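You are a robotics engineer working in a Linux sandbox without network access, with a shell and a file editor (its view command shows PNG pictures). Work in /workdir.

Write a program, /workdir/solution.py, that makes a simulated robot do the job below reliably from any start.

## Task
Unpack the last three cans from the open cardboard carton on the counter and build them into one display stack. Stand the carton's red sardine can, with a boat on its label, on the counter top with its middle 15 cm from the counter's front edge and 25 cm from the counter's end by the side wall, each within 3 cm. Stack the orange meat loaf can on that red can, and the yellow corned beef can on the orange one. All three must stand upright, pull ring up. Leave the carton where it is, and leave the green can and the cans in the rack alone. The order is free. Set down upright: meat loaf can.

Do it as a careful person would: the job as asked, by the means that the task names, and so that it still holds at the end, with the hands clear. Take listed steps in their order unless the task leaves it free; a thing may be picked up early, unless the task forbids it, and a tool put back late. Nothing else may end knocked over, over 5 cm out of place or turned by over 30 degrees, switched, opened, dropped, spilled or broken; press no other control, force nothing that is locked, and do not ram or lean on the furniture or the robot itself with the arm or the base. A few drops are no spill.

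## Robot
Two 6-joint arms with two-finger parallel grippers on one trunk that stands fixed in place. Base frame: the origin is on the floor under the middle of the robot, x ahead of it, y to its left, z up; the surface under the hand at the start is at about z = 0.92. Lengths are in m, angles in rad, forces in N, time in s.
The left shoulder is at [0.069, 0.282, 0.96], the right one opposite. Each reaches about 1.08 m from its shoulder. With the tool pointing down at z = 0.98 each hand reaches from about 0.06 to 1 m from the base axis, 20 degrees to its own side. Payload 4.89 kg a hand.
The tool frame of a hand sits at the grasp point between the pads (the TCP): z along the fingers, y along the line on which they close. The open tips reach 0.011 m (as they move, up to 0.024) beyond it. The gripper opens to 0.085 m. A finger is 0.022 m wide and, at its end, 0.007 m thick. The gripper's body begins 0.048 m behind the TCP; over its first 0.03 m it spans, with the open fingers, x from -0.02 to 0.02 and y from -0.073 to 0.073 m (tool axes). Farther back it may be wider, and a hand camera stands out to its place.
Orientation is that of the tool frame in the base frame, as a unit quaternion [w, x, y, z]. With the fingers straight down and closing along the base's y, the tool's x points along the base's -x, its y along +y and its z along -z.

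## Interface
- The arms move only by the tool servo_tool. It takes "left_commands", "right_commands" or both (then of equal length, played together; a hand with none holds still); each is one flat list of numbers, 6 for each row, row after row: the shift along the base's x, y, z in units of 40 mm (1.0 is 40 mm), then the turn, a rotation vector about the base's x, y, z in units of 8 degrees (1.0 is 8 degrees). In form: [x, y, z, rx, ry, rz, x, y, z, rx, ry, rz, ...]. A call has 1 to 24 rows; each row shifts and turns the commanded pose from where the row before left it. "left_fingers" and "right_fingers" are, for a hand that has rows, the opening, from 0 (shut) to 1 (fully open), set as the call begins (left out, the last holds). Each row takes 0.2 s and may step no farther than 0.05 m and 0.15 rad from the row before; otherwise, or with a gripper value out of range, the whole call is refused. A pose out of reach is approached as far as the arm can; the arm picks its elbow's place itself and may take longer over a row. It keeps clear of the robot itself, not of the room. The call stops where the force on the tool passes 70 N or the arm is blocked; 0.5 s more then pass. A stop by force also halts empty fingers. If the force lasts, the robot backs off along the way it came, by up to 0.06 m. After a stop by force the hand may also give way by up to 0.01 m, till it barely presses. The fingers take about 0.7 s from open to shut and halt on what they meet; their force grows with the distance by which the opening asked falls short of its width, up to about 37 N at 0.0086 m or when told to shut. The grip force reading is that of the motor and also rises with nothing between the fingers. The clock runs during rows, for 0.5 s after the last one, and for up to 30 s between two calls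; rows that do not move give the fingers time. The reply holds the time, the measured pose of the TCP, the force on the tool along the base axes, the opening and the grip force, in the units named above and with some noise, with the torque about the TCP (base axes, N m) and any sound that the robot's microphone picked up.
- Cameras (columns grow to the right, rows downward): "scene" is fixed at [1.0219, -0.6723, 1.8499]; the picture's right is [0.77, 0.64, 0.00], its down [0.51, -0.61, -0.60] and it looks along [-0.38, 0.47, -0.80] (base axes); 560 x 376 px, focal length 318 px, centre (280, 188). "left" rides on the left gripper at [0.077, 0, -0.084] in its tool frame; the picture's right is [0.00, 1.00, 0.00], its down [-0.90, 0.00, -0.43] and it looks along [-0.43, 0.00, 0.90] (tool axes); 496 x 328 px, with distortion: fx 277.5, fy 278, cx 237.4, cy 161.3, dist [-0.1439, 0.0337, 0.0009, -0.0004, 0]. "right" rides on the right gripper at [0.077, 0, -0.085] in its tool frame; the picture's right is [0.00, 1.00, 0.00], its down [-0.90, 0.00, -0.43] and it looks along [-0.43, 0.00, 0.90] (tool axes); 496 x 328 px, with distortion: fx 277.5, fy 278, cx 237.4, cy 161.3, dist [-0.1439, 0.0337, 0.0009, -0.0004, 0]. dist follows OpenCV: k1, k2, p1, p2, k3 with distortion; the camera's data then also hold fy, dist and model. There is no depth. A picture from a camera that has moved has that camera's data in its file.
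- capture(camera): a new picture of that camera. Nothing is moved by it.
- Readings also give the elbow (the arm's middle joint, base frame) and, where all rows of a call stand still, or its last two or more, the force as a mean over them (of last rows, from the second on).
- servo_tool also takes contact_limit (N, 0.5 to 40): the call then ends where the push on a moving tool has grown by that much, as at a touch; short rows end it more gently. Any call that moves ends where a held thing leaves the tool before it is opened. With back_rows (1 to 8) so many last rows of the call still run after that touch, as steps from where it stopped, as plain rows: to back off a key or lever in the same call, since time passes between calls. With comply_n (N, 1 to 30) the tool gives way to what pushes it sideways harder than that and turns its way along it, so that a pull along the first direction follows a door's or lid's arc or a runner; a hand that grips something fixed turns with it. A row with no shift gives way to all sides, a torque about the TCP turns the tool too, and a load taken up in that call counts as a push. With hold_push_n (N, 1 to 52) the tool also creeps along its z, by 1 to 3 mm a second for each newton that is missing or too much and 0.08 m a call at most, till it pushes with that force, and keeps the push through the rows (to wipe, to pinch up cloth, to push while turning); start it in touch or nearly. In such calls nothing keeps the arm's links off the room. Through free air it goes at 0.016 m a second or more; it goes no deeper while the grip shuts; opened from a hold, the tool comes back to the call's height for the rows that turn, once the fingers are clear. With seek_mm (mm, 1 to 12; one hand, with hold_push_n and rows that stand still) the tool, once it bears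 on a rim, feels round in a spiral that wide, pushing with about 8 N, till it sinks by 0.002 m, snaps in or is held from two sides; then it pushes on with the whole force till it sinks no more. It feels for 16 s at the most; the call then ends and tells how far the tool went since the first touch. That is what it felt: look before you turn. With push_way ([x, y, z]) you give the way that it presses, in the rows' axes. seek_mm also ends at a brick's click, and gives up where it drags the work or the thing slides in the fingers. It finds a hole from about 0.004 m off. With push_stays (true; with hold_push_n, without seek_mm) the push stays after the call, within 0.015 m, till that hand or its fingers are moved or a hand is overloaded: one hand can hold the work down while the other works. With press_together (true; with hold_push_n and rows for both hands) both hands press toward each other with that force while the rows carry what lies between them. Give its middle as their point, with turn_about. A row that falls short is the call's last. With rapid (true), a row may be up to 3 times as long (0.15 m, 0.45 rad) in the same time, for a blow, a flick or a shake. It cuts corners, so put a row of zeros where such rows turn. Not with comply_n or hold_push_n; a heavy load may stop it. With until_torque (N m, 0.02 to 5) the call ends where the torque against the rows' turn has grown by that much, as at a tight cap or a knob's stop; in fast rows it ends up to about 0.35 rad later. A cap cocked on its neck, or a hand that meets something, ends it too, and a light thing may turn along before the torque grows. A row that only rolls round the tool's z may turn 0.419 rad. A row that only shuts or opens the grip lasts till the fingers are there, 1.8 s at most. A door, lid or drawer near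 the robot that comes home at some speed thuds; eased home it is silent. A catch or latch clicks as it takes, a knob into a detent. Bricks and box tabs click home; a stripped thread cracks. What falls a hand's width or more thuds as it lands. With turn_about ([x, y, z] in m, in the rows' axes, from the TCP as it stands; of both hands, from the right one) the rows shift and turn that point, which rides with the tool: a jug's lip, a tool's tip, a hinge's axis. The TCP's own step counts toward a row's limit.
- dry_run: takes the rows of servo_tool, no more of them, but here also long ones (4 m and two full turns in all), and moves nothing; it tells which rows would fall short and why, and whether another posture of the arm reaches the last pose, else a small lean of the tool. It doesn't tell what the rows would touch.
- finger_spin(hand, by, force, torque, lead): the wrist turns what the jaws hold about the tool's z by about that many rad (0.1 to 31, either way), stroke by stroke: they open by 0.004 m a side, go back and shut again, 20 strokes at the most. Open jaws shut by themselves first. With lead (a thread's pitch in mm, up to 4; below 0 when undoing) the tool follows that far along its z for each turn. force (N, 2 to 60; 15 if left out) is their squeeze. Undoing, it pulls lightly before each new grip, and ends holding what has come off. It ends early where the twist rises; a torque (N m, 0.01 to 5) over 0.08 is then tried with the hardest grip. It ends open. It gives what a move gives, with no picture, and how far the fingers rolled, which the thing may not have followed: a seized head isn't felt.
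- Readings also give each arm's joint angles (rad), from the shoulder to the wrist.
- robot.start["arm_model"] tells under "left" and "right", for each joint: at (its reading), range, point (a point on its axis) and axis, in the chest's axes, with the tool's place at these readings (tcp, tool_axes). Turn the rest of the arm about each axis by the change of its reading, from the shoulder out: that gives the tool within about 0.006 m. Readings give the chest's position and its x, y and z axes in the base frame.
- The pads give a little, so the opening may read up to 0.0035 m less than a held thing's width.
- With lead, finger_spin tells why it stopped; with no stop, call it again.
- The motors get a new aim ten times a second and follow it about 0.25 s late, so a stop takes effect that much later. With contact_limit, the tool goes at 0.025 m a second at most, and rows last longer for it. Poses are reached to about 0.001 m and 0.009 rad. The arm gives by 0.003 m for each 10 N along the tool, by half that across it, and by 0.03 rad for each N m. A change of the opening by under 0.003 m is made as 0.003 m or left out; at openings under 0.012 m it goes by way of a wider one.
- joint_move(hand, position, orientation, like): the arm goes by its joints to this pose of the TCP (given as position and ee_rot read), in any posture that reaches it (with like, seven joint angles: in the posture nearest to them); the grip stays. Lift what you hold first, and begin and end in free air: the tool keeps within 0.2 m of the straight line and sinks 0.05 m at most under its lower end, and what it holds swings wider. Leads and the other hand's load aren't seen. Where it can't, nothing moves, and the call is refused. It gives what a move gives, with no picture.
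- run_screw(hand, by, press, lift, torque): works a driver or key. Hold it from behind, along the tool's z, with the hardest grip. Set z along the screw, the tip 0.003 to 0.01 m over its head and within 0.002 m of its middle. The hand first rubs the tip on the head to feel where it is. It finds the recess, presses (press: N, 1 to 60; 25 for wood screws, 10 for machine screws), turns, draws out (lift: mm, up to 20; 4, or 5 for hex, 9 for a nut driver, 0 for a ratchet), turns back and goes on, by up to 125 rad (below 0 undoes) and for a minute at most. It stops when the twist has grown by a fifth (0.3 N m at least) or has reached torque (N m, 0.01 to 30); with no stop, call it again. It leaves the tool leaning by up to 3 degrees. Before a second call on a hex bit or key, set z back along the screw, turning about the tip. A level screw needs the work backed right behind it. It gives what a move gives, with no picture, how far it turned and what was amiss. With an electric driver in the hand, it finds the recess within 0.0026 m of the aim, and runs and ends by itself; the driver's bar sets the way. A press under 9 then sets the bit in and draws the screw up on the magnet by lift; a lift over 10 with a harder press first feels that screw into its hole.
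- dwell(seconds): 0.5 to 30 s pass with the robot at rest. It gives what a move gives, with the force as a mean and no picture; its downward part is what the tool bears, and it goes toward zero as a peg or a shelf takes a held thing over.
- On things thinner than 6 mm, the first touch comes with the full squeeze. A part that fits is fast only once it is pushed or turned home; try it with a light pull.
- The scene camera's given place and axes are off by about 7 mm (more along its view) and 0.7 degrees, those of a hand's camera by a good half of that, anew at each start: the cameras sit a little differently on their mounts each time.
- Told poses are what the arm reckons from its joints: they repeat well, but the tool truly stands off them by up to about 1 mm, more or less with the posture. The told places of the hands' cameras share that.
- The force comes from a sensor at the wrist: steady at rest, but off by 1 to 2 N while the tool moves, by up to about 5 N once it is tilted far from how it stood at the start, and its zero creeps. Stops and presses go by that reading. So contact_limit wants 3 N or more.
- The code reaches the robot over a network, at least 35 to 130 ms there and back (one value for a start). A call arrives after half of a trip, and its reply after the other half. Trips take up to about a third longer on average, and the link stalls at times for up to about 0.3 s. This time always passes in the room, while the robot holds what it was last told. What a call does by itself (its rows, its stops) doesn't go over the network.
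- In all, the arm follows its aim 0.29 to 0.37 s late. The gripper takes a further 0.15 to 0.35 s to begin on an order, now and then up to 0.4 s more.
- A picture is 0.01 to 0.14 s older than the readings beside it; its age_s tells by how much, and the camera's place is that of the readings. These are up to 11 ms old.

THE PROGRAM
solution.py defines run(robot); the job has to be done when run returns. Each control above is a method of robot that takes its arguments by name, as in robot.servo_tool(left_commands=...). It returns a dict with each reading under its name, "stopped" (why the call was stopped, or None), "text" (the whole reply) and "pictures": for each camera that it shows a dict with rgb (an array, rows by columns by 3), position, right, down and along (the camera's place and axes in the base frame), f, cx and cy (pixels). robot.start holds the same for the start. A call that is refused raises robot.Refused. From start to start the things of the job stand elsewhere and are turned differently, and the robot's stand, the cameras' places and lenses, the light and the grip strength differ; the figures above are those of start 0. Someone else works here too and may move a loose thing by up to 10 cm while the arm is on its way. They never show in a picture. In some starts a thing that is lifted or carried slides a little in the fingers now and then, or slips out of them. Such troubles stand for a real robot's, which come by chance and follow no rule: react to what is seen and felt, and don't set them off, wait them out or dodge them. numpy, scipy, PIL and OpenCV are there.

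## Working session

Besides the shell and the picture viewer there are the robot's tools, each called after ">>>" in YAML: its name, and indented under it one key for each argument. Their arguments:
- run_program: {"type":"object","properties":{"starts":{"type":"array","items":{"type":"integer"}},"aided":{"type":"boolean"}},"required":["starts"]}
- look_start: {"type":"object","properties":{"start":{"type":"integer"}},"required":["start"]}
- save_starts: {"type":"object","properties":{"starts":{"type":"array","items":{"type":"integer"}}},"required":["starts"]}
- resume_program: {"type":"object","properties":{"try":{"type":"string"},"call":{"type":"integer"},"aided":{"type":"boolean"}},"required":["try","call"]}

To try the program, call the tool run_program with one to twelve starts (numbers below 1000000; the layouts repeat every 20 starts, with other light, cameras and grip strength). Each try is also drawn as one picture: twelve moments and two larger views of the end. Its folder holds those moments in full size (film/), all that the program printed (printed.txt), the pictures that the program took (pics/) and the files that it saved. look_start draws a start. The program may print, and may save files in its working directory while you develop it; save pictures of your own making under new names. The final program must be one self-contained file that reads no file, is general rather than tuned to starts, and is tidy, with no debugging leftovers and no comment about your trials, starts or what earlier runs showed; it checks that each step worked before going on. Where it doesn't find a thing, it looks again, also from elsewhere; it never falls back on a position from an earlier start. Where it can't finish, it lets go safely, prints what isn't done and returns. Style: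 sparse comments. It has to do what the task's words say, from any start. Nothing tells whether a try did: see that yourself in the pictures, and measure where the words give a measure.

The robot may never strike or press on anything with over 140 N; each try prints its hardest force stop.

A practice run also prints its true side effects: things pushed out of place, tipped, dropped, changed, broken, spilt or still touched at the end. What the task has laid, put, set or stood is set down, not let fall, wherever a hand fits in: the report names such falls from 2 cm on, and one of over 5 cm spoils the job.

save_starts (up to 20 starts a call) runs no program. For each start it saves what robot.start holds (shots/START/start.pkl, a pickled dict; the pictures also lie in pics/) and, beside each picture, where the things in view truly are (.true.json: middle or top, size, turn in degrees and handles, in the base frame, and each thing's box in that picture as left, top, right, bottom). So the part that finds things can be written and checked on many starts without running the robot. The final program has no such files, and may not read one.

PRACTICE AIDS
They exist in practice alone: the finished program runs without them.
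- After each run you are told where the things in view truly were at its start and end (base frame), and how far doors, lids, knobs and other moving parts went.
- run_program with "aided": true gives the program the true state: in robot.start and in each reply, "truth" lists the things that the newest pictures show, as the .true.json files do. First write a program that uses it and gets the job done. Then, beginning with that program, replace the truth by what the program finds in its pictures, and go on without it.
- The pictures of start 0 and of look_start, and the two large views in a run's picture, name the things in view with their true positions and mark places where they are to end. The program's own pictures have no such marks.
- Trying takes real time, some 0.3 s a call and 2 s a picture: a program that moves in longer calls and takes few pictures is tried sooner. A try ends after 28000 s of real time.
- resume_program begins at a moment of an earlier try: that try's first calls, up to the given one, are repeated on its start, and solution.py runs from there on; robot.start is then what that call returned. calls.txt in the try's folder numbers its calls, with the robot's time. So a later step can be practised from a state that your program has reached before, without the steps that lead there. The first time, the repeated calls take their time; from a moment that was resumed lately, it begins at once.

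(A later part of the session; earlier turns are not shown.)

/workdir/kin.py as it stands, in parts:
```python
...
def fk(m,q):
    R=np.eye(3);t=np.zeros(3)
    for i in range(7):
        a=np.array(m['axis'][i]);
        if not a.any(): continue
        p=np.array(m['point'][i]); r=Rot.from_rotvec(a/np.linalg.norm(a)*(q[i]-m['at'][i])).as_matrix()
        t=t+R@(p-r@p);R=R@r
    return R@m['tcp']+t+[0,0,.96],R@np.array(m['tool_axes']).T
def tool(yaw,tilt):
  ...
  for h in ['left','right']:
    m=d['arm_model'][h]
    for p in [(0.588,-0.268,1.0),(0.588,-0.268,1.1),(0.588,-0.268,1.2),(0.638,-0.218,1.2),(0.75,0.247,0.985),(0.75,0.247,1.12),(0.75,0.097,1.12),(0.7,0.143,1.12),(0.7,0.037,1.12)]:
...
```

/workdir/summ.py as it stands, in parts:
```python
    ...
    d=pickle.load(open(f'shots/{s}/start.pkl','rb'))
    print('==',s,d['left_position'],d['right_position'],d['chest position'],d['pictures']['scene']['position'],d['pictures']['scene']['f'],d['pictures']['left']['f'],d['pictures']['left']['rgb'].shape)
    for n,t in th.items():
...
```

View /tmp/m.png

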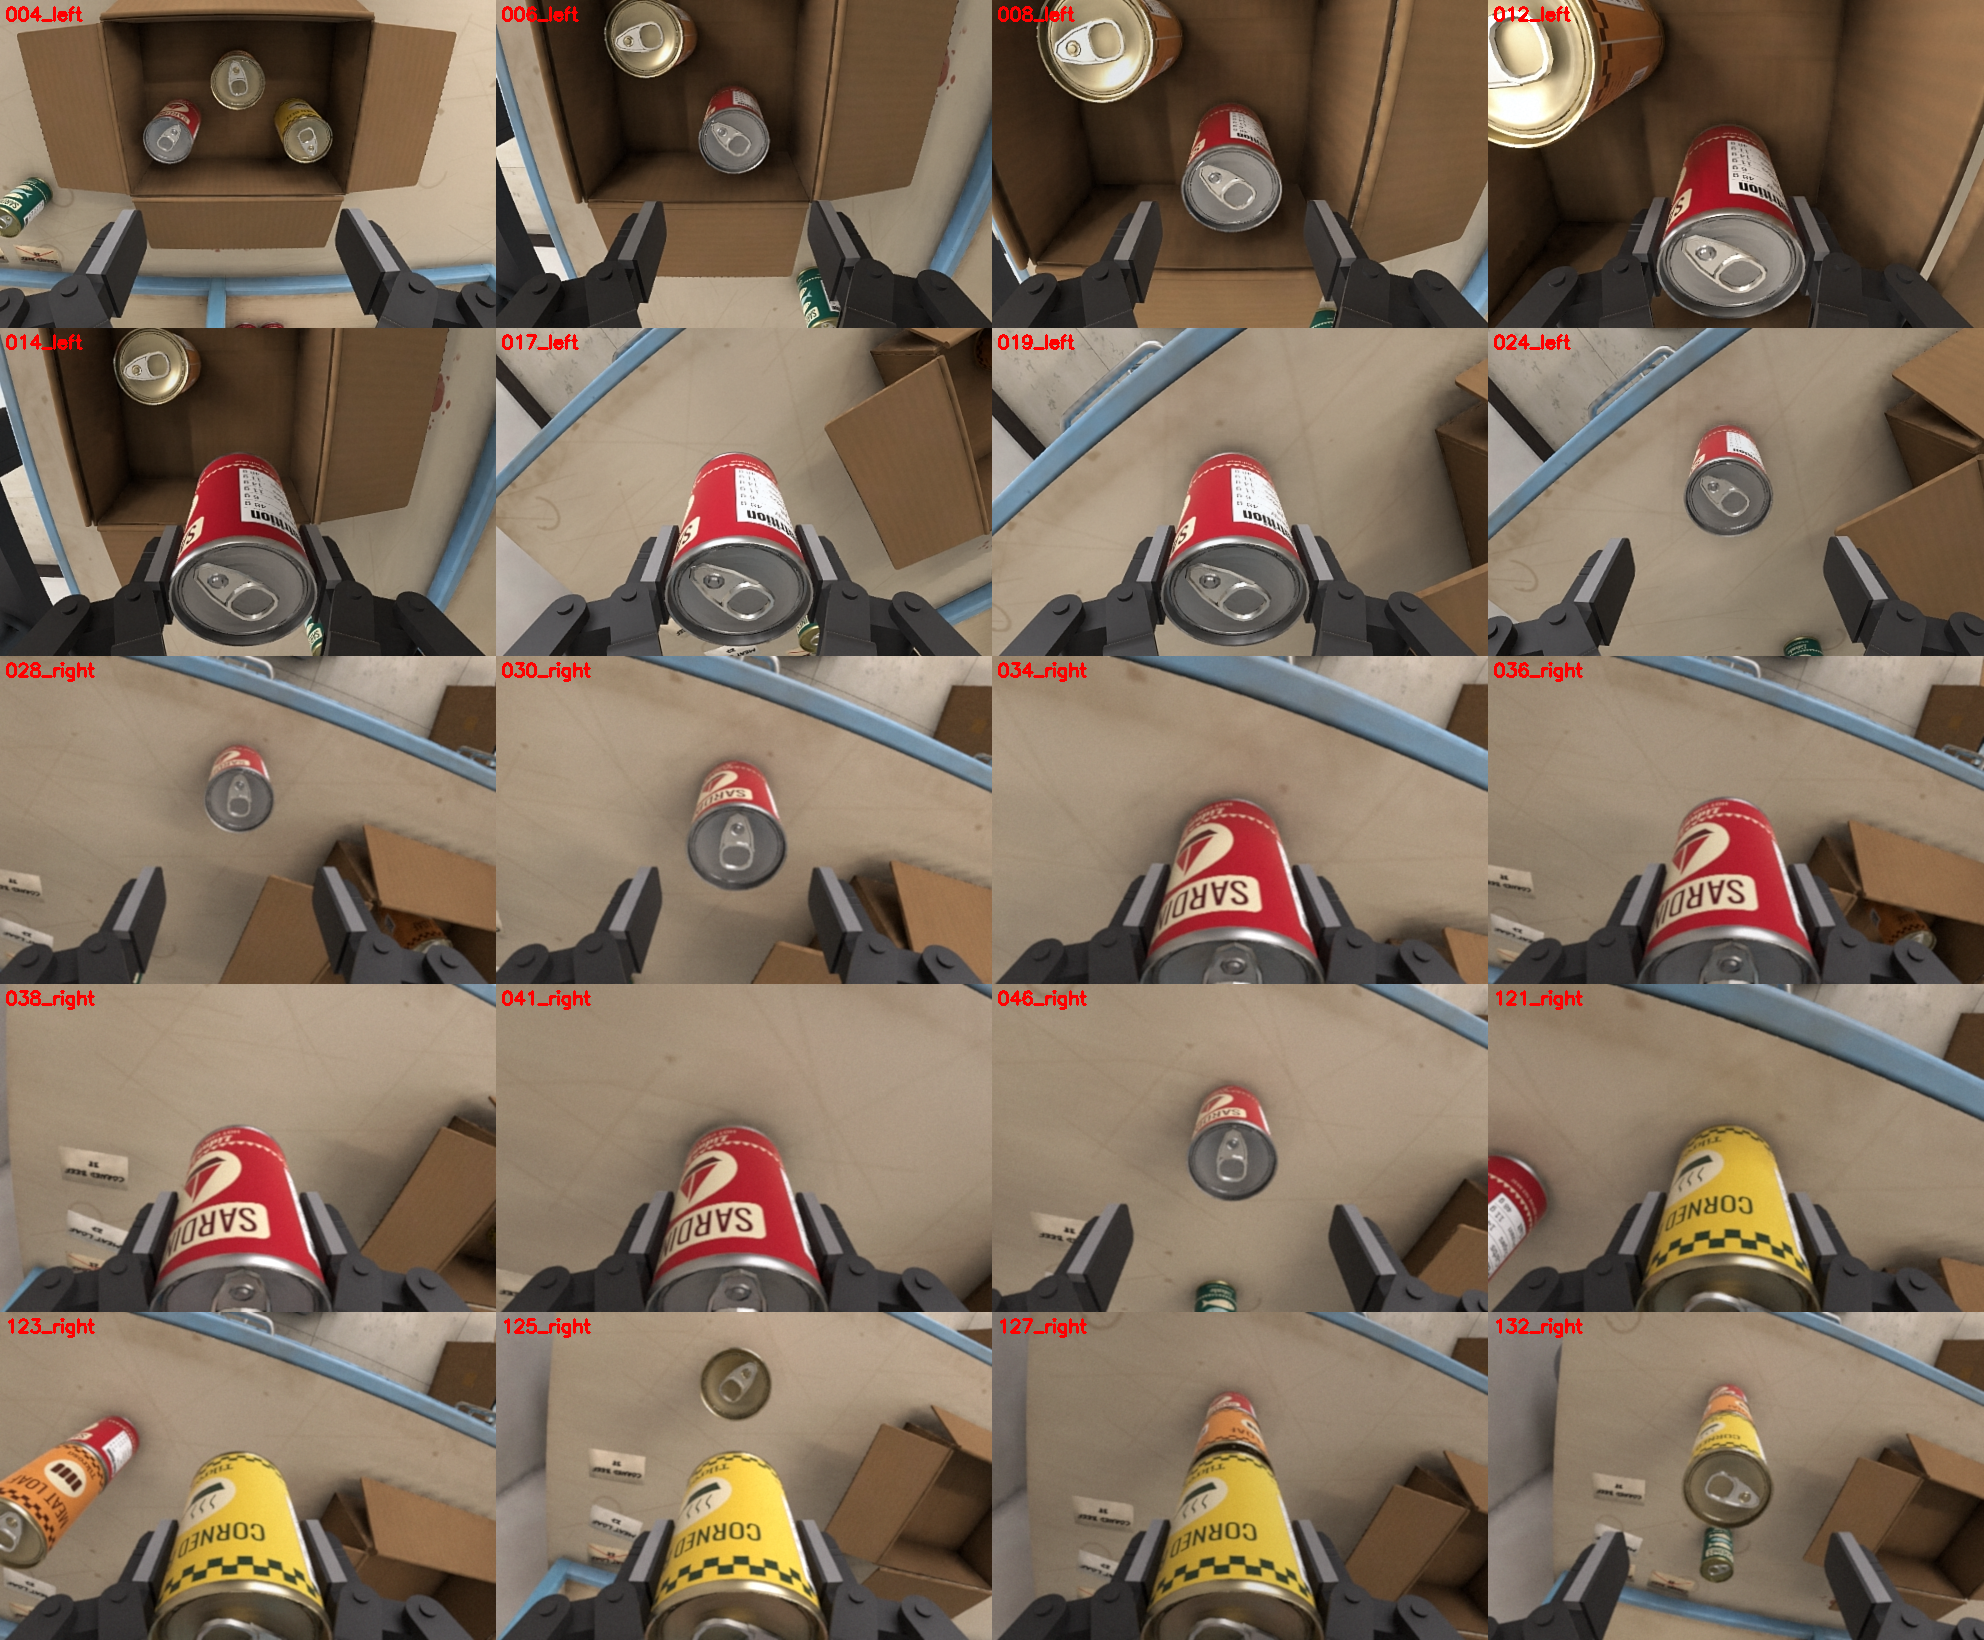

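```bash
mkdir -p /workdir/src && cd /workdir/src && cat > a_head.py <<'E'
"""Unpack three cans from an open carton and stack them on the counter."""
from dataclasses import dataclass

import cv2
import numpy as np
from scipy.spatial.transform import Rotation

COUNTER_Z = 0.92
COUNTER_DEPTH = 0.55
TRIM_WIDTH = 0.018
GOAL_FROM_FRONT, GOAL_FROM_END = 0.15, 0.25
CAN_R, CAN_H = 0.027, 0.0875
CARTON_HALF = np.array([0.091, 0.121])
CARTON_FLOOR, CARTON_RIM, FLAP = 0.004, 0.104, 0.095
ORDER = ("red", "orange", "yellow")
HANDS = ("left", "right")
FULL_OPENING, GRASP_OPENING = 0.085, 0.066
UP = np.array([0.0, 0.0, 1.0])


class Setback(Exception):
    """A step did not work; look again and go on from what is seen."""


@dataclass
class Can:
    centre: np.ndarray
    axis: np.ndarray

    @property
    def standing(self):
        return abs(self.axis[2]) > 0.97

    @property
    def top(self):
        return self.centre + self.axis * CAN_H / 2

    @property
    def foot(self):
        return self.centre - self.axis * CAN_H / 2


def norm(v):
    return np.linalg.norm(v, axis=-1)


def unit(v):
    return v / np.maximum(norm(v), 1e-9)[..., None]


def dot(a, b):
    return np.sum(a * b, axis=-1)


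def wrap(angle):
    return (angle + np.pi) % (2 * np.pi) - np.pi


def heading(yaw):
    return np.stack([np.cos(yaw), np.sin(yaw), np.zeros_like(yaw)], axis=-1)


def grid(*axes):
    return np.stack(np.meshgrid(*axes, indexing="ij"), axis=-1).reshape(-1, len(axes))


@dataclass
class Site:
    """A level frame in the room: the counter's corner or the carton's middle."""
    origin: np.ndarray
    yaw: float

    @property
    def axes(self):
        return Rotation.from_euler("z", self.yaw).as_matrix()

    def to_world(self, points):
        return self.origin + np.asarray(points) @ self.axes.T

    def to_local(self, points):
        return (points - self.origin) @ self.axes

E
cat > c_arm.py <<'E'

# Arms. A pose is (x, y, z, yaw, pitch): the hand camera faces along yaw, and pitch swings the fingers that way.

def tool_axes(poses):
    ahead, pitch = heading(poses[..., 3]), poses[..., 4:5]
    x = -ahead * np.cos(pitch) - UP * np.sin(pitch)
    z = ahead * np.sin(pitch) - UP * np.cos(pitch)
    return np.stack([x, np.cross(z, x), z], axis=-1)


def from_tool(poses, points):
    return poses[..., None, :3] + points @ np.swapaxes(tool_axes(poses), -1, -2)


def raised(poses, height):
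    poses = np.array(poses, float)
    poses[..., 2] += height
    return poses


def tip_depth(opening):
    return np.sqrt(0.0575 ** 2 - (opening / 2 - 0.0057) ** 2) - 0.033


def finger_balls(opening):
    """Fingers and their linkage as balls (x, y, z, radius) in the tool frame."""
    outline = [(0.008, 0.004, 0.003, 0.004), (0.008, 0.004, 0.012, 0.004), (0.007, 0.006, 0.021, 0.005),
               (0.008, 0.011, 0.030, 0.005), (0.008, 0.017, 0.039, 0.005), (0.008, 0.025, 0.051, 0.006),
               (0.008, 0.023, 0.064, 0.007)]
    return np.array([(sx * x, sy * (opening / 2 + out), tip_depth(opening) - back, r)
                     for x, out, back, r in outline for sx in (-1, 0, 1) for sy in (-1, 1)])


PALM_BALLS = np.array([(x, y, z, 0.005) for x in (-0.014, 0, 0.014)
                       for y, z in ((-0.031, -0.034), (0.031, -0.034), (-0.026, -0.045), (0.026, -0.045),
                                    (-0.012, -0.054), (0.012, -0.054), (0, -0.054))])
BODY_BALLS = np.array([(0, y, -0.069, 0.021) for y in (-0.045, -0.022, 0, 0.022, 0.045)]
                      + [(0, 0, z, 0.044) for z in (-0.115, -0.15, -0.19)]
                      + [(0.082, y, -0.096, 0.026) for y in (-0.008, 0.008)] + [(0.05, 0, -0.12, 0.025)])


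class Arm:
    def __init__(self, robot, side):
        self.robot, self.side = robot, side
        model = robot.start["arm_model"][side]
        point, normal = np.array(model["point"]), np.array(model["axis"][1])
        flat = point - np.outer((point - point[0]) @ normal, normal)
        down = np.array(model["tool_axes"][2])
        self.base = point[0] + robot.start["chest position"]
        self.upper, self.fore = norm(flat[3] - flat[1]), norm(flat[4] - flat[3])
        self.tool_length = (model["tcp"] - point[5]) @ down
        wrist = model["tcp"] - self.tool_length * down
        self.wrist_link, self.wrist_offset = norm(wrist - point[5]), (wrist - point[0]) @ normal
        self.roll_limit = model["range"][6][1] - 0.17
        self.read(robot.start)
        self.sync()
        self.mount_error = np.zeros(3)

    def read(self, reply):
        self.position = np.array(reply[f"{self.side}_position"])
        self.axes = Rotation.from_quat(np.roll(reply[f"{self.side}_ee_rot"], -1)).as_matrix()
        self.width = reply[f"{self.side}_width"]
        self.force = np.array(reply[f"{self.side}_ft_force"])

    def sync(self):
        yaw = np.arctan2(-self.axes[0, 1], self.axes[1, 1])
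        pitch = np.arctan2(self.axes[:, 2] @ heading(yaw), -self.axes[2, 2])
        self.pose = self.unwound(np.r_[self.position, yaw, pitch])
        self.aim_axes = self.axes

    def plane(self, poses):
        """The wrist's centre and the bearing of the arm's plane."""
        wrist = poses[..., :3] - self.tool_length * tool_axes(poses)[..., 2]
        out = (wrist - self.base)[..., :2]
        aside = np.arcsin(np.clip(self.wrist_offset / norm(out), -1, 1))
        return wrist, np.arctan2(out[..., 1], out[..., 0]) - aside

    def unwound(self, poses):
        poses = np.array(poses, float)
        bearing = self.plane(poses)[1]
        poses[..., 3] = bearing + wrap(poses[..., 3] - bearing)
        return poses

    def posture(self, poses):
        """How much reach is left (m; below 0 where a pose can't be taken), and the arm's links as balls."""
        axes = tool_axes(poses)
        wrist, bearing = self.plane(poses)
        out, normal = heading(bearing), heading(bearing + np.pi / 2)
        link = np.cross(axes[..., 2], normal)
        singular, link = norm(link) < 0.45, unit(link)
        bend = wrist - self.wrist_link * link
        fore_end = bend - self.wrist_offset * normal
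        span = norm(fore_end - self.base)
        roll = np.arctan2(dot(link, -axes[..., 1]), dot(link, -axes[..., 0]))
        barred = (singular | (np.abs(roll) > self.roll_limit) | (np.abs(poses[..., 3] - bearing) > np.pi)
                  | (span < 0.3) | (dot(fore_end - self.base, out) < 0.15))
        spare = np.where(barred, -1.0, self.upper + self.fore - 0.012 - span)
        line = unit(fore_end - self.base)
        along = np.minimum((span ** 2 + self.upper ** 2 - self.fore ** 2) / (2 * span), self.upper)[..., None]
        elbow = self.base + along * line + np.sqrt(self.upper ** 2 - along ** 2) * np.cross(line, normal)
        forearm = [fore_end + t * (elbow - fore_end) for t in (0, 0.2, 0.4, 0.6)]
        centres = np.stack([wrist, bend, (bend + fore_end) / 2] + forearm, axis=-2)
        return spare, centres, np.full(centres.shape[-2], 0.065)

    def servo(self, poses, **options):
        """Go through closely spaced poses; returns why the arm stopped, or None."""
        for first in range(0, len(poses), 24):
            rows = []
            for pose in poses[first:first + 24]:
                axes = tool_axes(pose)
                turn = Rotation.from_matrix(axes @ self.aim_axes.T).as_rotvec()
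                rows += [*(pose[:3] - self.pose[:3]) / 0.04, *turn / np.radians(8)]
                self.pose, self.aim_axes = pose, axes
            try:
                reply = self.robot.servo_tool(**{f"{self.side}_commands": [float(v) for v in rows]}, **options)
            except self.robot.Refused as refusal:
                self.sync()
                return str(refusal)
            self.read(reply)
            if reply["stopped"] or norm(self.position - self.pose[:3]) > 0.008:
                self.sync()
                return reply["stopped"] or "the arm fell short"
        return None

    def move(self, *waypoints, step=0.04, **options):
        path = spaced([self.pose, *waypoints], step)
        return self.servo(path, **options)

    def fingers(self, opening):
        self.servo([self.pose], **{f"{self.side}_fingers": opening / FULL_OPENING})

    @property
    def holding(self):
        return abs(self.width - 2 * CAN_R) < 0.007


def spaced(waypoints, step):
    """Poses along the waypoints, at most one step apart, with a soft start and stop."""
    waypoints = np.array(waypoints)
    legs = np.diff(waypoints, axis=0)
    rows = np.r_[0, np.cumsum(np.maximum(norm(legs[:, :3]) / step, norm(legs[:, 3:]) / 0.13) + 1e-6)]
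    weights = np.ones(int(rows[-1]) + 2)
    weights[[0, -1]] = 0.5
    marks = np.cumsum(weights) / weights.sum() * rows[-1]
    return np.stack([np.interp(marks, rows, column) for column in waypoints.T], axis=-1)

E
cat > d_plan.py <<'E'

# Planning

def box_distance(points, low, high):
    excess = np.maximum(np.asarray(low) - points, points - np.asarray(high))
    return norm(np.maximum(excess, 0)) + np.minimum(excess.max(axis=-1), 0)


def can_distance(points, can):
    along = (points - can.centre) @ can.axis
    radial = norm(points - can.centre - along[..., None] * can.axis) - CAN_R
    axial = np.abs(along) - CAN_H / 2
    return np.hypot(np.maximum(radial, 0), np.maximum(axial, 0)) + np.minimum(np.maximum(radial, axial), 0)


def carton_boxes():
    x, y = CARTON_HALF
    wall, rim = CARTON_FLOOR, CARTON_RIM
    return [((-x, -y, -0.1), (x, y, wall)),
            ((-x - 0.04, -y - wall, 0), (-x, y + wall, rim + 0.002)),
            ((x, -y - wall, 0), (x + wall, y + wall, rim - 0.004)),
            ((-x, -y - wall, 0), (x, -y, rim - 0.004)),
            ((-x, y, 0), (x, y + wall, rim - 0.004)),
            ((x + 0.002, -y, rim - 0.024), (x + wall + FLAP, y, rim + 0.004)),
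            ((-x, -y - wall - FLAP, rim - 0.016), (x, -y - 0.002, rim)),
            ((-x, y + 0.002, rim - 0.016), (x, y + wall + FLAP, rim))]


class Room:
    """What is known of the counter, the carton and the cans that stand or lie about."""

    def __init__(self):
        self.counter = self.carton = None
        self.cans = {}

    @property
    def goal(self):
        return self.counter.to_world([GOAL_FROM_FRONT, GOAL_FROM_END, 0])

    def in_carton(self, point):
        return self.carton is not None and bool(np.all(np.abs(self.carton.to_local(point)[:2]) < CARTON_HALF))

    def floor(self, point):
        return COUNTER_Z + CARTON_FLOOR * self.in_carton(point)

    def distance(self, points, but=None):
        found = [points[..., 2] - COUNTER_Z]
        if self.counter is not None:
            local = self.counter.to_local(points)
            found = [box_distance(local, (-0.02, 0, -1), (2, 3, 0)), COUNTER_DEPTH - local[..., 0], local[..., 1] + 0.15]
        if self.carton is not None:
            local = self.carton.to_local(points)
            found += [box_distance(local, *box) for box in carton_boxes()]
        found += [can_distance(points, can) for colour, can in self.cans.items() if colour != but]
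        return np.min(found, axis=0)

    def clearance(self, arm, poses, opening, but=None, held=None):
        """Reach to spare, and the least gap between the arm, with what it holds, and the room."""
        spare, links, radii = arm.posture(poses)
        balls = np.vstack([finger_balls(opening), BODY_BALLS] + ([can_balls(held)] if held else []))
        gap = np.minimum((self.distance(from_tool(poses, balls[:, :3]), but) - balls[:, 3]).min(axis=-1),
                         (self.distance(links) - radii).min(axis=-1))
        return spare, gap

    def route(self, arm, end, held=None):
        """Waypoints from the arm's pose to the end that stay in reach and clear of the room."""
        start, end = arm.pose, arm.unwound(end)
        opening = max(arm.width, GRASP_OPENING)
        least = min(0.015, self.clearance(arm, np.array([start, end]), opening, held=held)[1].min() - 0.003)
        options = [[start, end]]
        for height, pull in grid(max(start[2], end[2]) + np.arange(0, 0.2, 0.04), [0, 0.06, 0.15, 0.25]):
            via = np.array([start, end])
            via[:, 2] = height
            via[:, :2] += pull * unit(arm.base[:2] - via[:, :2])
            via = arm.unwound(via)
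            options += [[start, via[0], end], [start, via[1], end], [start, *via, end]]
        best, best_cost = None, np.inf
        for waypoints in sorted(options, key=lambda w: len(spaced(w, 0.02))):
            path = spaced(waypoints, 0.02)
            if len(path) >= best_cost:
                break
            spare, gap = self.clearance(arm, path, opening, held=held)
            cost = len(path) + 150 * np.maximum(0.04 - gap, 0).sum()
            if spare.min() > -0.004 and gap.min() > least and cost < best_cost:
                best, best_cost = waypoints[1:], cost
        return best


def can_balls(can):
    across = unit(np.cross(can.axis, [0.0, 1.0, 0.0]))
    rim = [(CAN_R - 0.004) * (np.cos(a) * across + np.sin(a) * np.cross(can.axis, across))
           for a in np.arange(12) * np.pi / 6]
    return np.array([(*(can.centre + s * (CAN_H / 2 - 0.004) * can.axis + r), 0.004)
                     for s in (-1, 0, 1) for r in rim])


def in_hand(can, pose):
    axes = tool_axes(pose)
    return Can((can.centre - pose[:3]) @ axes, can.axis @ axes)


def upright_pitch(held):
    return np.arctan2(-held.axis[0], -held.axis[2])


def pad_contact(held):
    """How long the line is on which a pad touches the can."""
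    line = held.centre + np.outer(np.linspace(-0.5, 0.5, 88) * CAN_H, held.axis)
    return 0.001 * np.sum((np.abs(line[:, 0]) < 0.0085) & (line[:, 2] > -0.017) & (line[:, 2] < 0.016))


def grasps(room, arm, colour):
    """Workable grasps as (cost, pose, the can in the tool frame), the best of each pitch."""
    can = room.cans[colour]
    if can.standing:
        yaws = np.radians(np.arange(0, 360, 10))
        options = grid(yaws, np.radians([-45, -30, -25, -20, -15, -10, 0, 10]), np.sign(can.axis[2]) * np.array(
            [0.023, 0.028, 0.033]), [0.0])
    else:
        yaws = np.arctan2(can.axis[1], can.axis[0]) + np.array([0, np.pi])
        options = grid(yaws, np.radians(np.arange(-55, 50, 5)), np.arange(-0.03, 0.031, 0.01), [0, 0.005, 0.01])
    poses = np.c_[can.centre + options[:, 2:3] * can.axis, options[:, :2]]
    poses[:, :3] -= options[:, 3:4] * tool_axes(poses)[..., 2]
    poses = arm.unwound(poses)
    poses = poses[arm.posture(poses)[0] > 0.005]
    if not len(poses):
        return []
    spare, gap = room.clearance(arm, poses, GRASP_OPENING, but=colour)
    gap = np.minimum(gap, room.clearance(arm, poses, 2 * CAN_R, but=colour)[1])
    palm = (can_distance(from_tool(poses, PALM_BALLS[:, :3]), can) - PALM_BALLS[:, 3]).min(axis=-1)
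    best = {}
    for i in np.flatnonzero((gap > 0.0005) & (palm > 0.002)):
        held = in_hand(can, poses[i])
        contact = pad_contact(held)
        if contact < 0.015:
            continue
        lift = raised(np.tile(poses[i], (5, 1)), np.array([0.015, 0.03, 0.06, 0.1, lift_height(room, can)]))
        lift_spare, lift_gap = room.clearance(arm, lift, GRASP_OPENING, but=colour)
        least = min(gap[i], lift_gap.min())
        if lift_spare.min() < 0 or least < 0.0005:
            continue
        cost = (300 * max(0.008 - least, 0) + 60 * max(0.034 - contact, 0) + 20 * max(0.04 - lift_spare.min(), 0)
                + 15 * abs(held.centre @ np.cross(held.axis, [0, 1, 0])) + 0.15 * abs(poses[i, 3] - arm.pose[3])
                + 0.5 * abs(poses[i, 4]))
        key = round(np.degrees(upright_pitch(held)))
        if key not in best or cost < best[key][0]:
            best[key] = (cost, poses[i], held)
    return list(best.values())


def lift_height(room, can):
    if room.in_carton(can.centre):
        return COUNTER_Z + CARTON_RIM + 0.04 + CAN_H / 2 - can.centre[2]
    return 0.08


def set_downs(room, arm, held, centres, pitch, but=None, headroom=0.045):
    """The best pose, with its cost, that puts the held can's middle at one of the centres."""
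    options = grid(np.arange(len(centres)), np.radians(np.arange(0, 360, 10)))
    poses = np.c_[np.asarray(centres)[options[:, 0].astype(int)], options[:, 1], np.full(len(options), pitch)]
    poses[:, :3] -= tool_axes(poses) @ held.centre
    poses = arm.unwound(poses)
    spare = np.minimum(arm.posture(poses)[0], arm.posture(raised(poses, headroom))[0])
    keep = spare > 0
    if not keep.any():
        return None
    poses, spare, index = poses[keep], spare[keep], options[keep, 0]
    gap = np.min([room.clearance(arm, raised(poses, h), GRASP_OPENING + 0.01, but)[1] for h in (0, headroom)], axis=0)
    roll = np.abs(poses[:, 3] - arm.plane(poses)[1])
    cost = (60 * np.maximum(0.025 - gap, 0) + 25 * np.maximum(0.06 - spare, 0) + 2 * np.maximum(roll - 2.65, 0)
            + 0.05 * np.abs(poses[:, 3] - arm.pose[3]) + 0.05 * index)
    cost[gap < 0.004] = np.inf
    best = np.argmin(cost)
    return (cost[best], poses[best]) if np.isfinite(cost[best]) else None

E
cat > /workdir/t_plan.py <<'E'
import pickle,json,time,sys
src=''.join(open(f'src/{n}.py').read() for n in ['a_head','c_arm','d_plan'])
exec(src)
class R: pass
for s in range(20):
    r=R();r.start=pickle.load(open(f'shots/{s}/start.pkl','rb'))
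    th={}
    for c in ['scene','left','right']:
        for t in json.load(open(f'shots/{s}/pics/000_{c}.true.json'))['things']: th[t['name']]=t
    top=th.get('counter top',{'top':[.72,.1]})['top']
    room=Room();room.counter=Site(np.array([top[0]-.282,top[1]-.618,.92]),0.);room.carton=Site(np.r_[th['sardine carton']['centre'][:2],.92],0.)
    for k,n in zip(ORDER,['boat-label sardine can','meat loaf can','corned beef can']): room.cans[k]=Can(np.array(th[n]['centre']),UP)
    arms=[Arm(r,h) for h in HANDS]
    if s==0: print([{k:v for k,v in vars(a).items() if k in('base','upper','fore','tool_length','wrist_link','wrist_offset','pose')} for a in arms], arms[0].posture(arms[0].pose)[1])
    out=f'{s:2d} ';t0=time.time()
    for i,k in enumerate(ORDER):
        tgt=room.goal+UP*CAN_H*(i+.5)
        for a in arms:
            best=None
            for c,p,h in grasps(room,a,k):
                sd=set_downs(room,a,h,[tgt],upright_pitch(h),k)
                if sd and (best is None or c+sd[0]<best[0]): best=(c+sd[0],p,sd[1],room.clearance(a,p,GRASP_OPENING,k)[1])
            out+=' | '+a.side[0]+(' -' if best is None else f' {best[0]:.1f} z{best[1][2]:.3f} y{np.degrees(best[1][3]):.0f} p{np.degrees(best[1][4]):.0f} g{best[3]*1e3:.0f} >{np.degrees(best[2][3]):.0f}')
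        room.cans[k]=Can(tgt,UP)
    if s in (0,1,3,5,7,9,10): print(out,f'{time.time()-t0:.1f}s')
E
cd /workdir; python3 t_plan.py
```

```text
[{'base': array([0.0602, 0.42  , 0.9601]), 'upper': np.float64(0.4249914244532268), 'fore': np.float64(0.3920104207791195), 'tool_length': np.float64(0.24201996000000006), 'wrist_link': np.float64(0.0999631497330133), 'wrist_offset': np.float64(-0.13397763278291516), 'pose': array([4.65400000e-01, 3.11800000e-01, 1.25790000e+00, 1.11022302e-16,
       0.00000000e+00])}, {'base': array([ 0.0602, -0.42  ,  0.9601]), 'upper': np.float64(0.4249624853208487), 'fore': np.float64(0.3919896040360909), 'tool_length': np.float64(0.24207788999999996), 'wrist_link': np.float64(0.0999610883419196), 'wrist_offset': np.float64(0.13396383875301904), 'pose': array([ 4.44500000e-01, -1.65500000e-01,  1.22550000e+00, -1.11022302e-16,
        1.99999933e-03])}] [[0.4654     0.3118     1.49991996]
 [0.36564286 0.30538563 1.49991996]
 [0.36134436 0.37223639 1.49991996]
 [0.35704587 0.43908715 1.49991996]
 [0.28266089 0.43430421 1.47561182]
 [0.20827592 0.42952126 1.45130368]
 [0.13389094 0.42473832 1.42699555]]
 0  | l 0.6 z0.991 y120 p-25 g9 >60 | r 1.4 z0.991 y130 p-25 g8 >0 | l 0.3 z0.991 y-0 p-20 g13 >100 | r 0.4 z0.991 y30 p10 g14 >-0 | l 0.7 z0.991 y-120 p-30 g10 >110 | r 0.8 z0.991 y-120 p-30 g10 >-30 1.9s
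 1  | l 0.6 z0.991 y120 p-25 g9 >50 | r 0.9 z0.991 y130 p-25 g8 >-0 | l 0.2 z0.991 y0 p-15 g16 >90 | r 0.1 z0.991 y-0 p10 g19 >0 | l 0.6 z0.991 y-120 p-25 g9 >100 | r 0.6 z0.991 y-120 p-30 g10 >0 2.0s
 3  | l 0.6 z0.991 y120 p-25 g9 >50 | r 1.7 z1.001 y-110 p-20 g6 >-0 | l 0.2 z0.991 y-0 p10 g19 >-30 | r 0.7 z0.991 y180 p-30 g15 >-0 | l 0.6 z0.991 y-120 p-25 g9 >100 | r 1.4 z0.996 y-120 p-45 g9 >-50 1.6s
 5  | l 0.6 z0.991 y120 p-25 g9 >80 | r 0.8 z0.991 y130 p-25 g8 >0 | l 0.4 z0.991 y30 p-30 g26 >100 | r 0.1 z0.991 y-0 p10 g19 >0 | l 1.3 z0.991 y-120 p-30 g10 >110 | r 0.6 z0.991 y-120 p-25 g9 >0 1.9s
 7  | l 0.6 z0.991 y120 p-25 g9 >80 | r 1.9 z1.001 y-110 p-20 g6 >0 | l 0.4 z0.991 y40 p-25 g23 >110 | r 0.7 z0.991 y190 p-25 g16 >0 | l 1.2 z0.991 y-120 p-30 g10 >120 | r 1.4 z0.996 y-120 p-45 g10 >-60 1.6s
 9  | l 0.6 z0.991 y120 p-25 g9 >50 | r 1.6 z1.001 y-110 p-20 g6 >0 | l 0.2 z0.991 y-0 p10 g19 >-30 | r 0.7 z0.991 y190 p-25 g16 >-0 | l 0.6 z0.991 y-120 p-25 g9 >100 | r 1.4 z0.996 y-120 p-45 g9 >-50 1.7s
10  | l 0.6 z0.991 y120 p-25 g9 >60 | r 0.6 z0.996 y130 p-20 g9 >0 | l 0.3 z0.991 y0 p-25 g10 >90 | r 0.1 z0.991 y0 p0 g24 >-0 | l 0.7 z0.991 y-120 p-30 g10 >110 | r 0.5 z0.991 y-120 p-25 g9 >-0 2.1sTraceback (most recent call last):
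  File "/workdir/t_plan.py", line 11, in <module>
    room=Room();room.counter=Site(np.array([top[0]-.282,top[1]-.618,.92]),0.);room.carton=Site(np.r_[th['sardine carton']['centre'][:2],.92],0.)
                                                                                                     ~~^^^^^^^^^^^^^^^^^^
KeyError: 'sardine carton'
```

```bash
cd /workdir; cat > src/x_aided.py <<'E'

import pickle
NAMES={'red':'boat-label sardine can','orange':'meat loaf can','yellow':'corned beef can','green':'fish-label sardine can'}
class Spy:
    def __init__(s,r):
        s.r=r;s.start=r.start;s.Refused=r.Refused;s.T={};s.last=dict(r.start);s.shots=[];s.f=open('log.txt','w');s.tag='';s.extra={};s.upd(r.start)
    def log(s,*a): print(*a,file=s.f,flush=True)
    def upd(s,o):
        s.last.update(o)
        for t in o.get('truth',[]):
            s.T[t['name']]=t
        return o
    def servo_tool(s,**k):
        o=s.upd(s.r.servo_tool(**k));h='left' if 'left_commands' in k else 'right'
        s.log(h,o['t'],len(k[h+'_commands'])//6,o[h+'_position'],'F',o[h+'_ft_force'],'w',o[h+'_width'],(o['stopped'] or '')[:80],o.get('heard',''),
              *[(c[0],s.T[n]['centre'],s.T[n]['tilt']) for c,n in NAMES.items() if n in s.T and c!='green'])
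        return o
    def capture(s,camera):
        o=s.upd(s.r.capture(camera=camera))
        s.shots.append(dict(pic=o['pictures'][camera],cam=camera,tag=s.tag,T=dict(s.T),extra=dict(s.extra),read={k:v for k,v in s.last.items() if k.startswith(('left_','right_'))}))
        return o
    def dwell(s,**k): return s.upd(s.r.dwell(**k))
    def save(s): pickle.dump(s.shots,open('shots.pkl','wb'))
def shot(spy,cam,tag):
    spy.tag=tag;spy.capture(cam)
def true_room(spy,room,held=None):
    T=spy.T
    if 'counter top' in T: room.counter=Site(np.array([T['counter top']['top'][0]-.282,T['counter top']['top'][1]-.618,.92]),0.)
    if 'sardine carton' in T: room.carton=Site(np.r_[T['sardine carton']['centre'][:2],.92],0.)
    room.cans={}
    for c,n in NAMES.items():
        if n in T and c!=held: room.cans[c]=Can(np.array(T[n]['centre']),UP if T[n]['tilt']<30 else heading(np.radians(T[n]['yaw']+90.)))
def go(room,arm,pose,held=None):
    w=room.route(arm,pose,held)
    if w is None: raise Setback('no route')
    why=arm.move(*w,step=.03 if held else .04)
    if why: raise Setback(why)
def a_pick(spy,room,arms,k,tgt,sides=HANDS):
    plans=[]
    for a in arms:
        if a.side not in sides: continue
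        for c,p,h in grasps(room,a,k):
            sd=set_downs(room,a,h,[tgt],upright_pitch(h),k)
            if sd: plans.append((c+sd[0]+.5*(a.side=='right'),a,p,h))
    _,arm,p,h=min(plans,key=lambda x:x[0])
    spy.log('plan',k,arm.side,p.round(3))
    for o in arms:
        if o is not arm and norm(o.pose[:2]-PARK[o.side][:2])>.02: go(room,o,PARK[o.side])
    go(room,arm,raised(p,.09));arm.fingers(GRASP_OPENING);shot(spy,arm.side,'pre')
    was=room.cans[k].centre;true_room(spy,room)
    if norm(was-room.cans[k].centre)>.003: print('MOVED',k,was,room.cans[k].centre);raise Setback('moved')
    arm.move(raised(p,.045));shot(spy,arm.side,'near')
    why=arm.move(p,step=.005,contact_limit=8)
    if why: raise Setback(why)
    arm.fingers(0);can=room.cans.pop(k)
    why=arm.move(raised(p,lift_height(room,can)),step=.03)
    if why: raise Setback(why)
    shot(spy,arm.side,'held')
    return arm,h
PARK={'left':np.array([.4,.45,1.25,0,0]),'right':np.array([.33,-.42,1.25,0,0])}
def run(robot):
    spy=Spy(robot);room=Room();arms=[Arm(spy,h) for h in HANDS];L,Rr=arms
    try:
        true_room(spy,room)
        shot(spy,'left','start');shot(spy,'right','start')
        go(room,L,np.array([.66,.16,1.22,0,0]));shot(spy,'left','over');true_room(spy,room)
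        go(room,Rr,np.r_[room.goal[:2],1.25,0,0]);shot(spy,'right','goal');true_room(spy,room)
        i=0
        for _ in range(8):
            k=ORDER[i];tgt=room.goal+UP*CAN_H*(i+.5);true_room(spy,room)
            if i: tgt[:2]=room.cans[ORDER[i-1]].centre[:2]
            try:
                arm,h=a_pick(spy,room,arms,k,tgt)
                p=set_downs(room,arm,h,[tgt],upright_pitch(h))[1]
                look=raised(p,.04);look[:3]+=.05*heading(p[3])
                go(room,arm,look,h);shot(spy,arm.side,'look')
                t=spy.T[NAMES[k]];c=(np.array(t['centre'])-arm.position)@arm.axes
                if norm(c-h.centre)>.003 or t['tilt']>3: print('SLID',k,(c-h.centre).round(3),t['tilt'])
                if i and norm(np.array(spy.T[NAMES[ORDER[i-1]]]['centre'][:2])-tgt[:2])>.003: print('BASE MOVED')
                h=Can(c,h.axis);p=set_downs(room,arm,h,[tgt],upright_pitch(h),headroom=.02)[1] if norm(c-h.centre)>.003 else np.r_[tgt-tool_axes(p)@c,p[3:]]
                why=arm.move(raised(p,.03),raised(p,.012),step=.02)
                if why: raise Setback(why)
                arm.move(raised(p,-.01),step=.003,contact_limit=4);shot(spy,arm.side,'down')
                arm.fingers(.078);arm.move(raised(arm.pose,.05));shot(spy,arm.side,'after');i+=1
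                if i==3: break
            except Setback as e:
                spy.dwell(seconds=1.5)
                arm=min(arms,key=lambda a:a.width)
                t=spy.T[NAMES[k]];print('setback',k,str(e)[:60],arm.position,'->',t['centre'],t['tilt'])
                arm.fingers(.085);shot(spy,arm.side,'lost');shot(spy,'scene','lost')
                if t['tilt']>20:
                    true_room(spy,room)
                    for dx,dy,yaw in [(0,0,0),(.03,.05,-1.2),(-.05,-.05,.5)]:
                        go(room,L,np.array([t['centre'][0]+dx,t['centre'][1]+dy,1.18,yaw,0]));shot(spy,'left','lying')
                    break
        true_room(spy,room);shot(spy,'scene','end')
    finally: spy.save()
E
cat > mk.sh <<'E'
#!/bin/bash
cd /workdir/src; cat $(for n in "$@"; do echo $n.py; done) > ../solution.py
E
chmod +x mk.sh; ./mk.sh a_head c_arm d_plan x_aided
```

```text
(no output)
```

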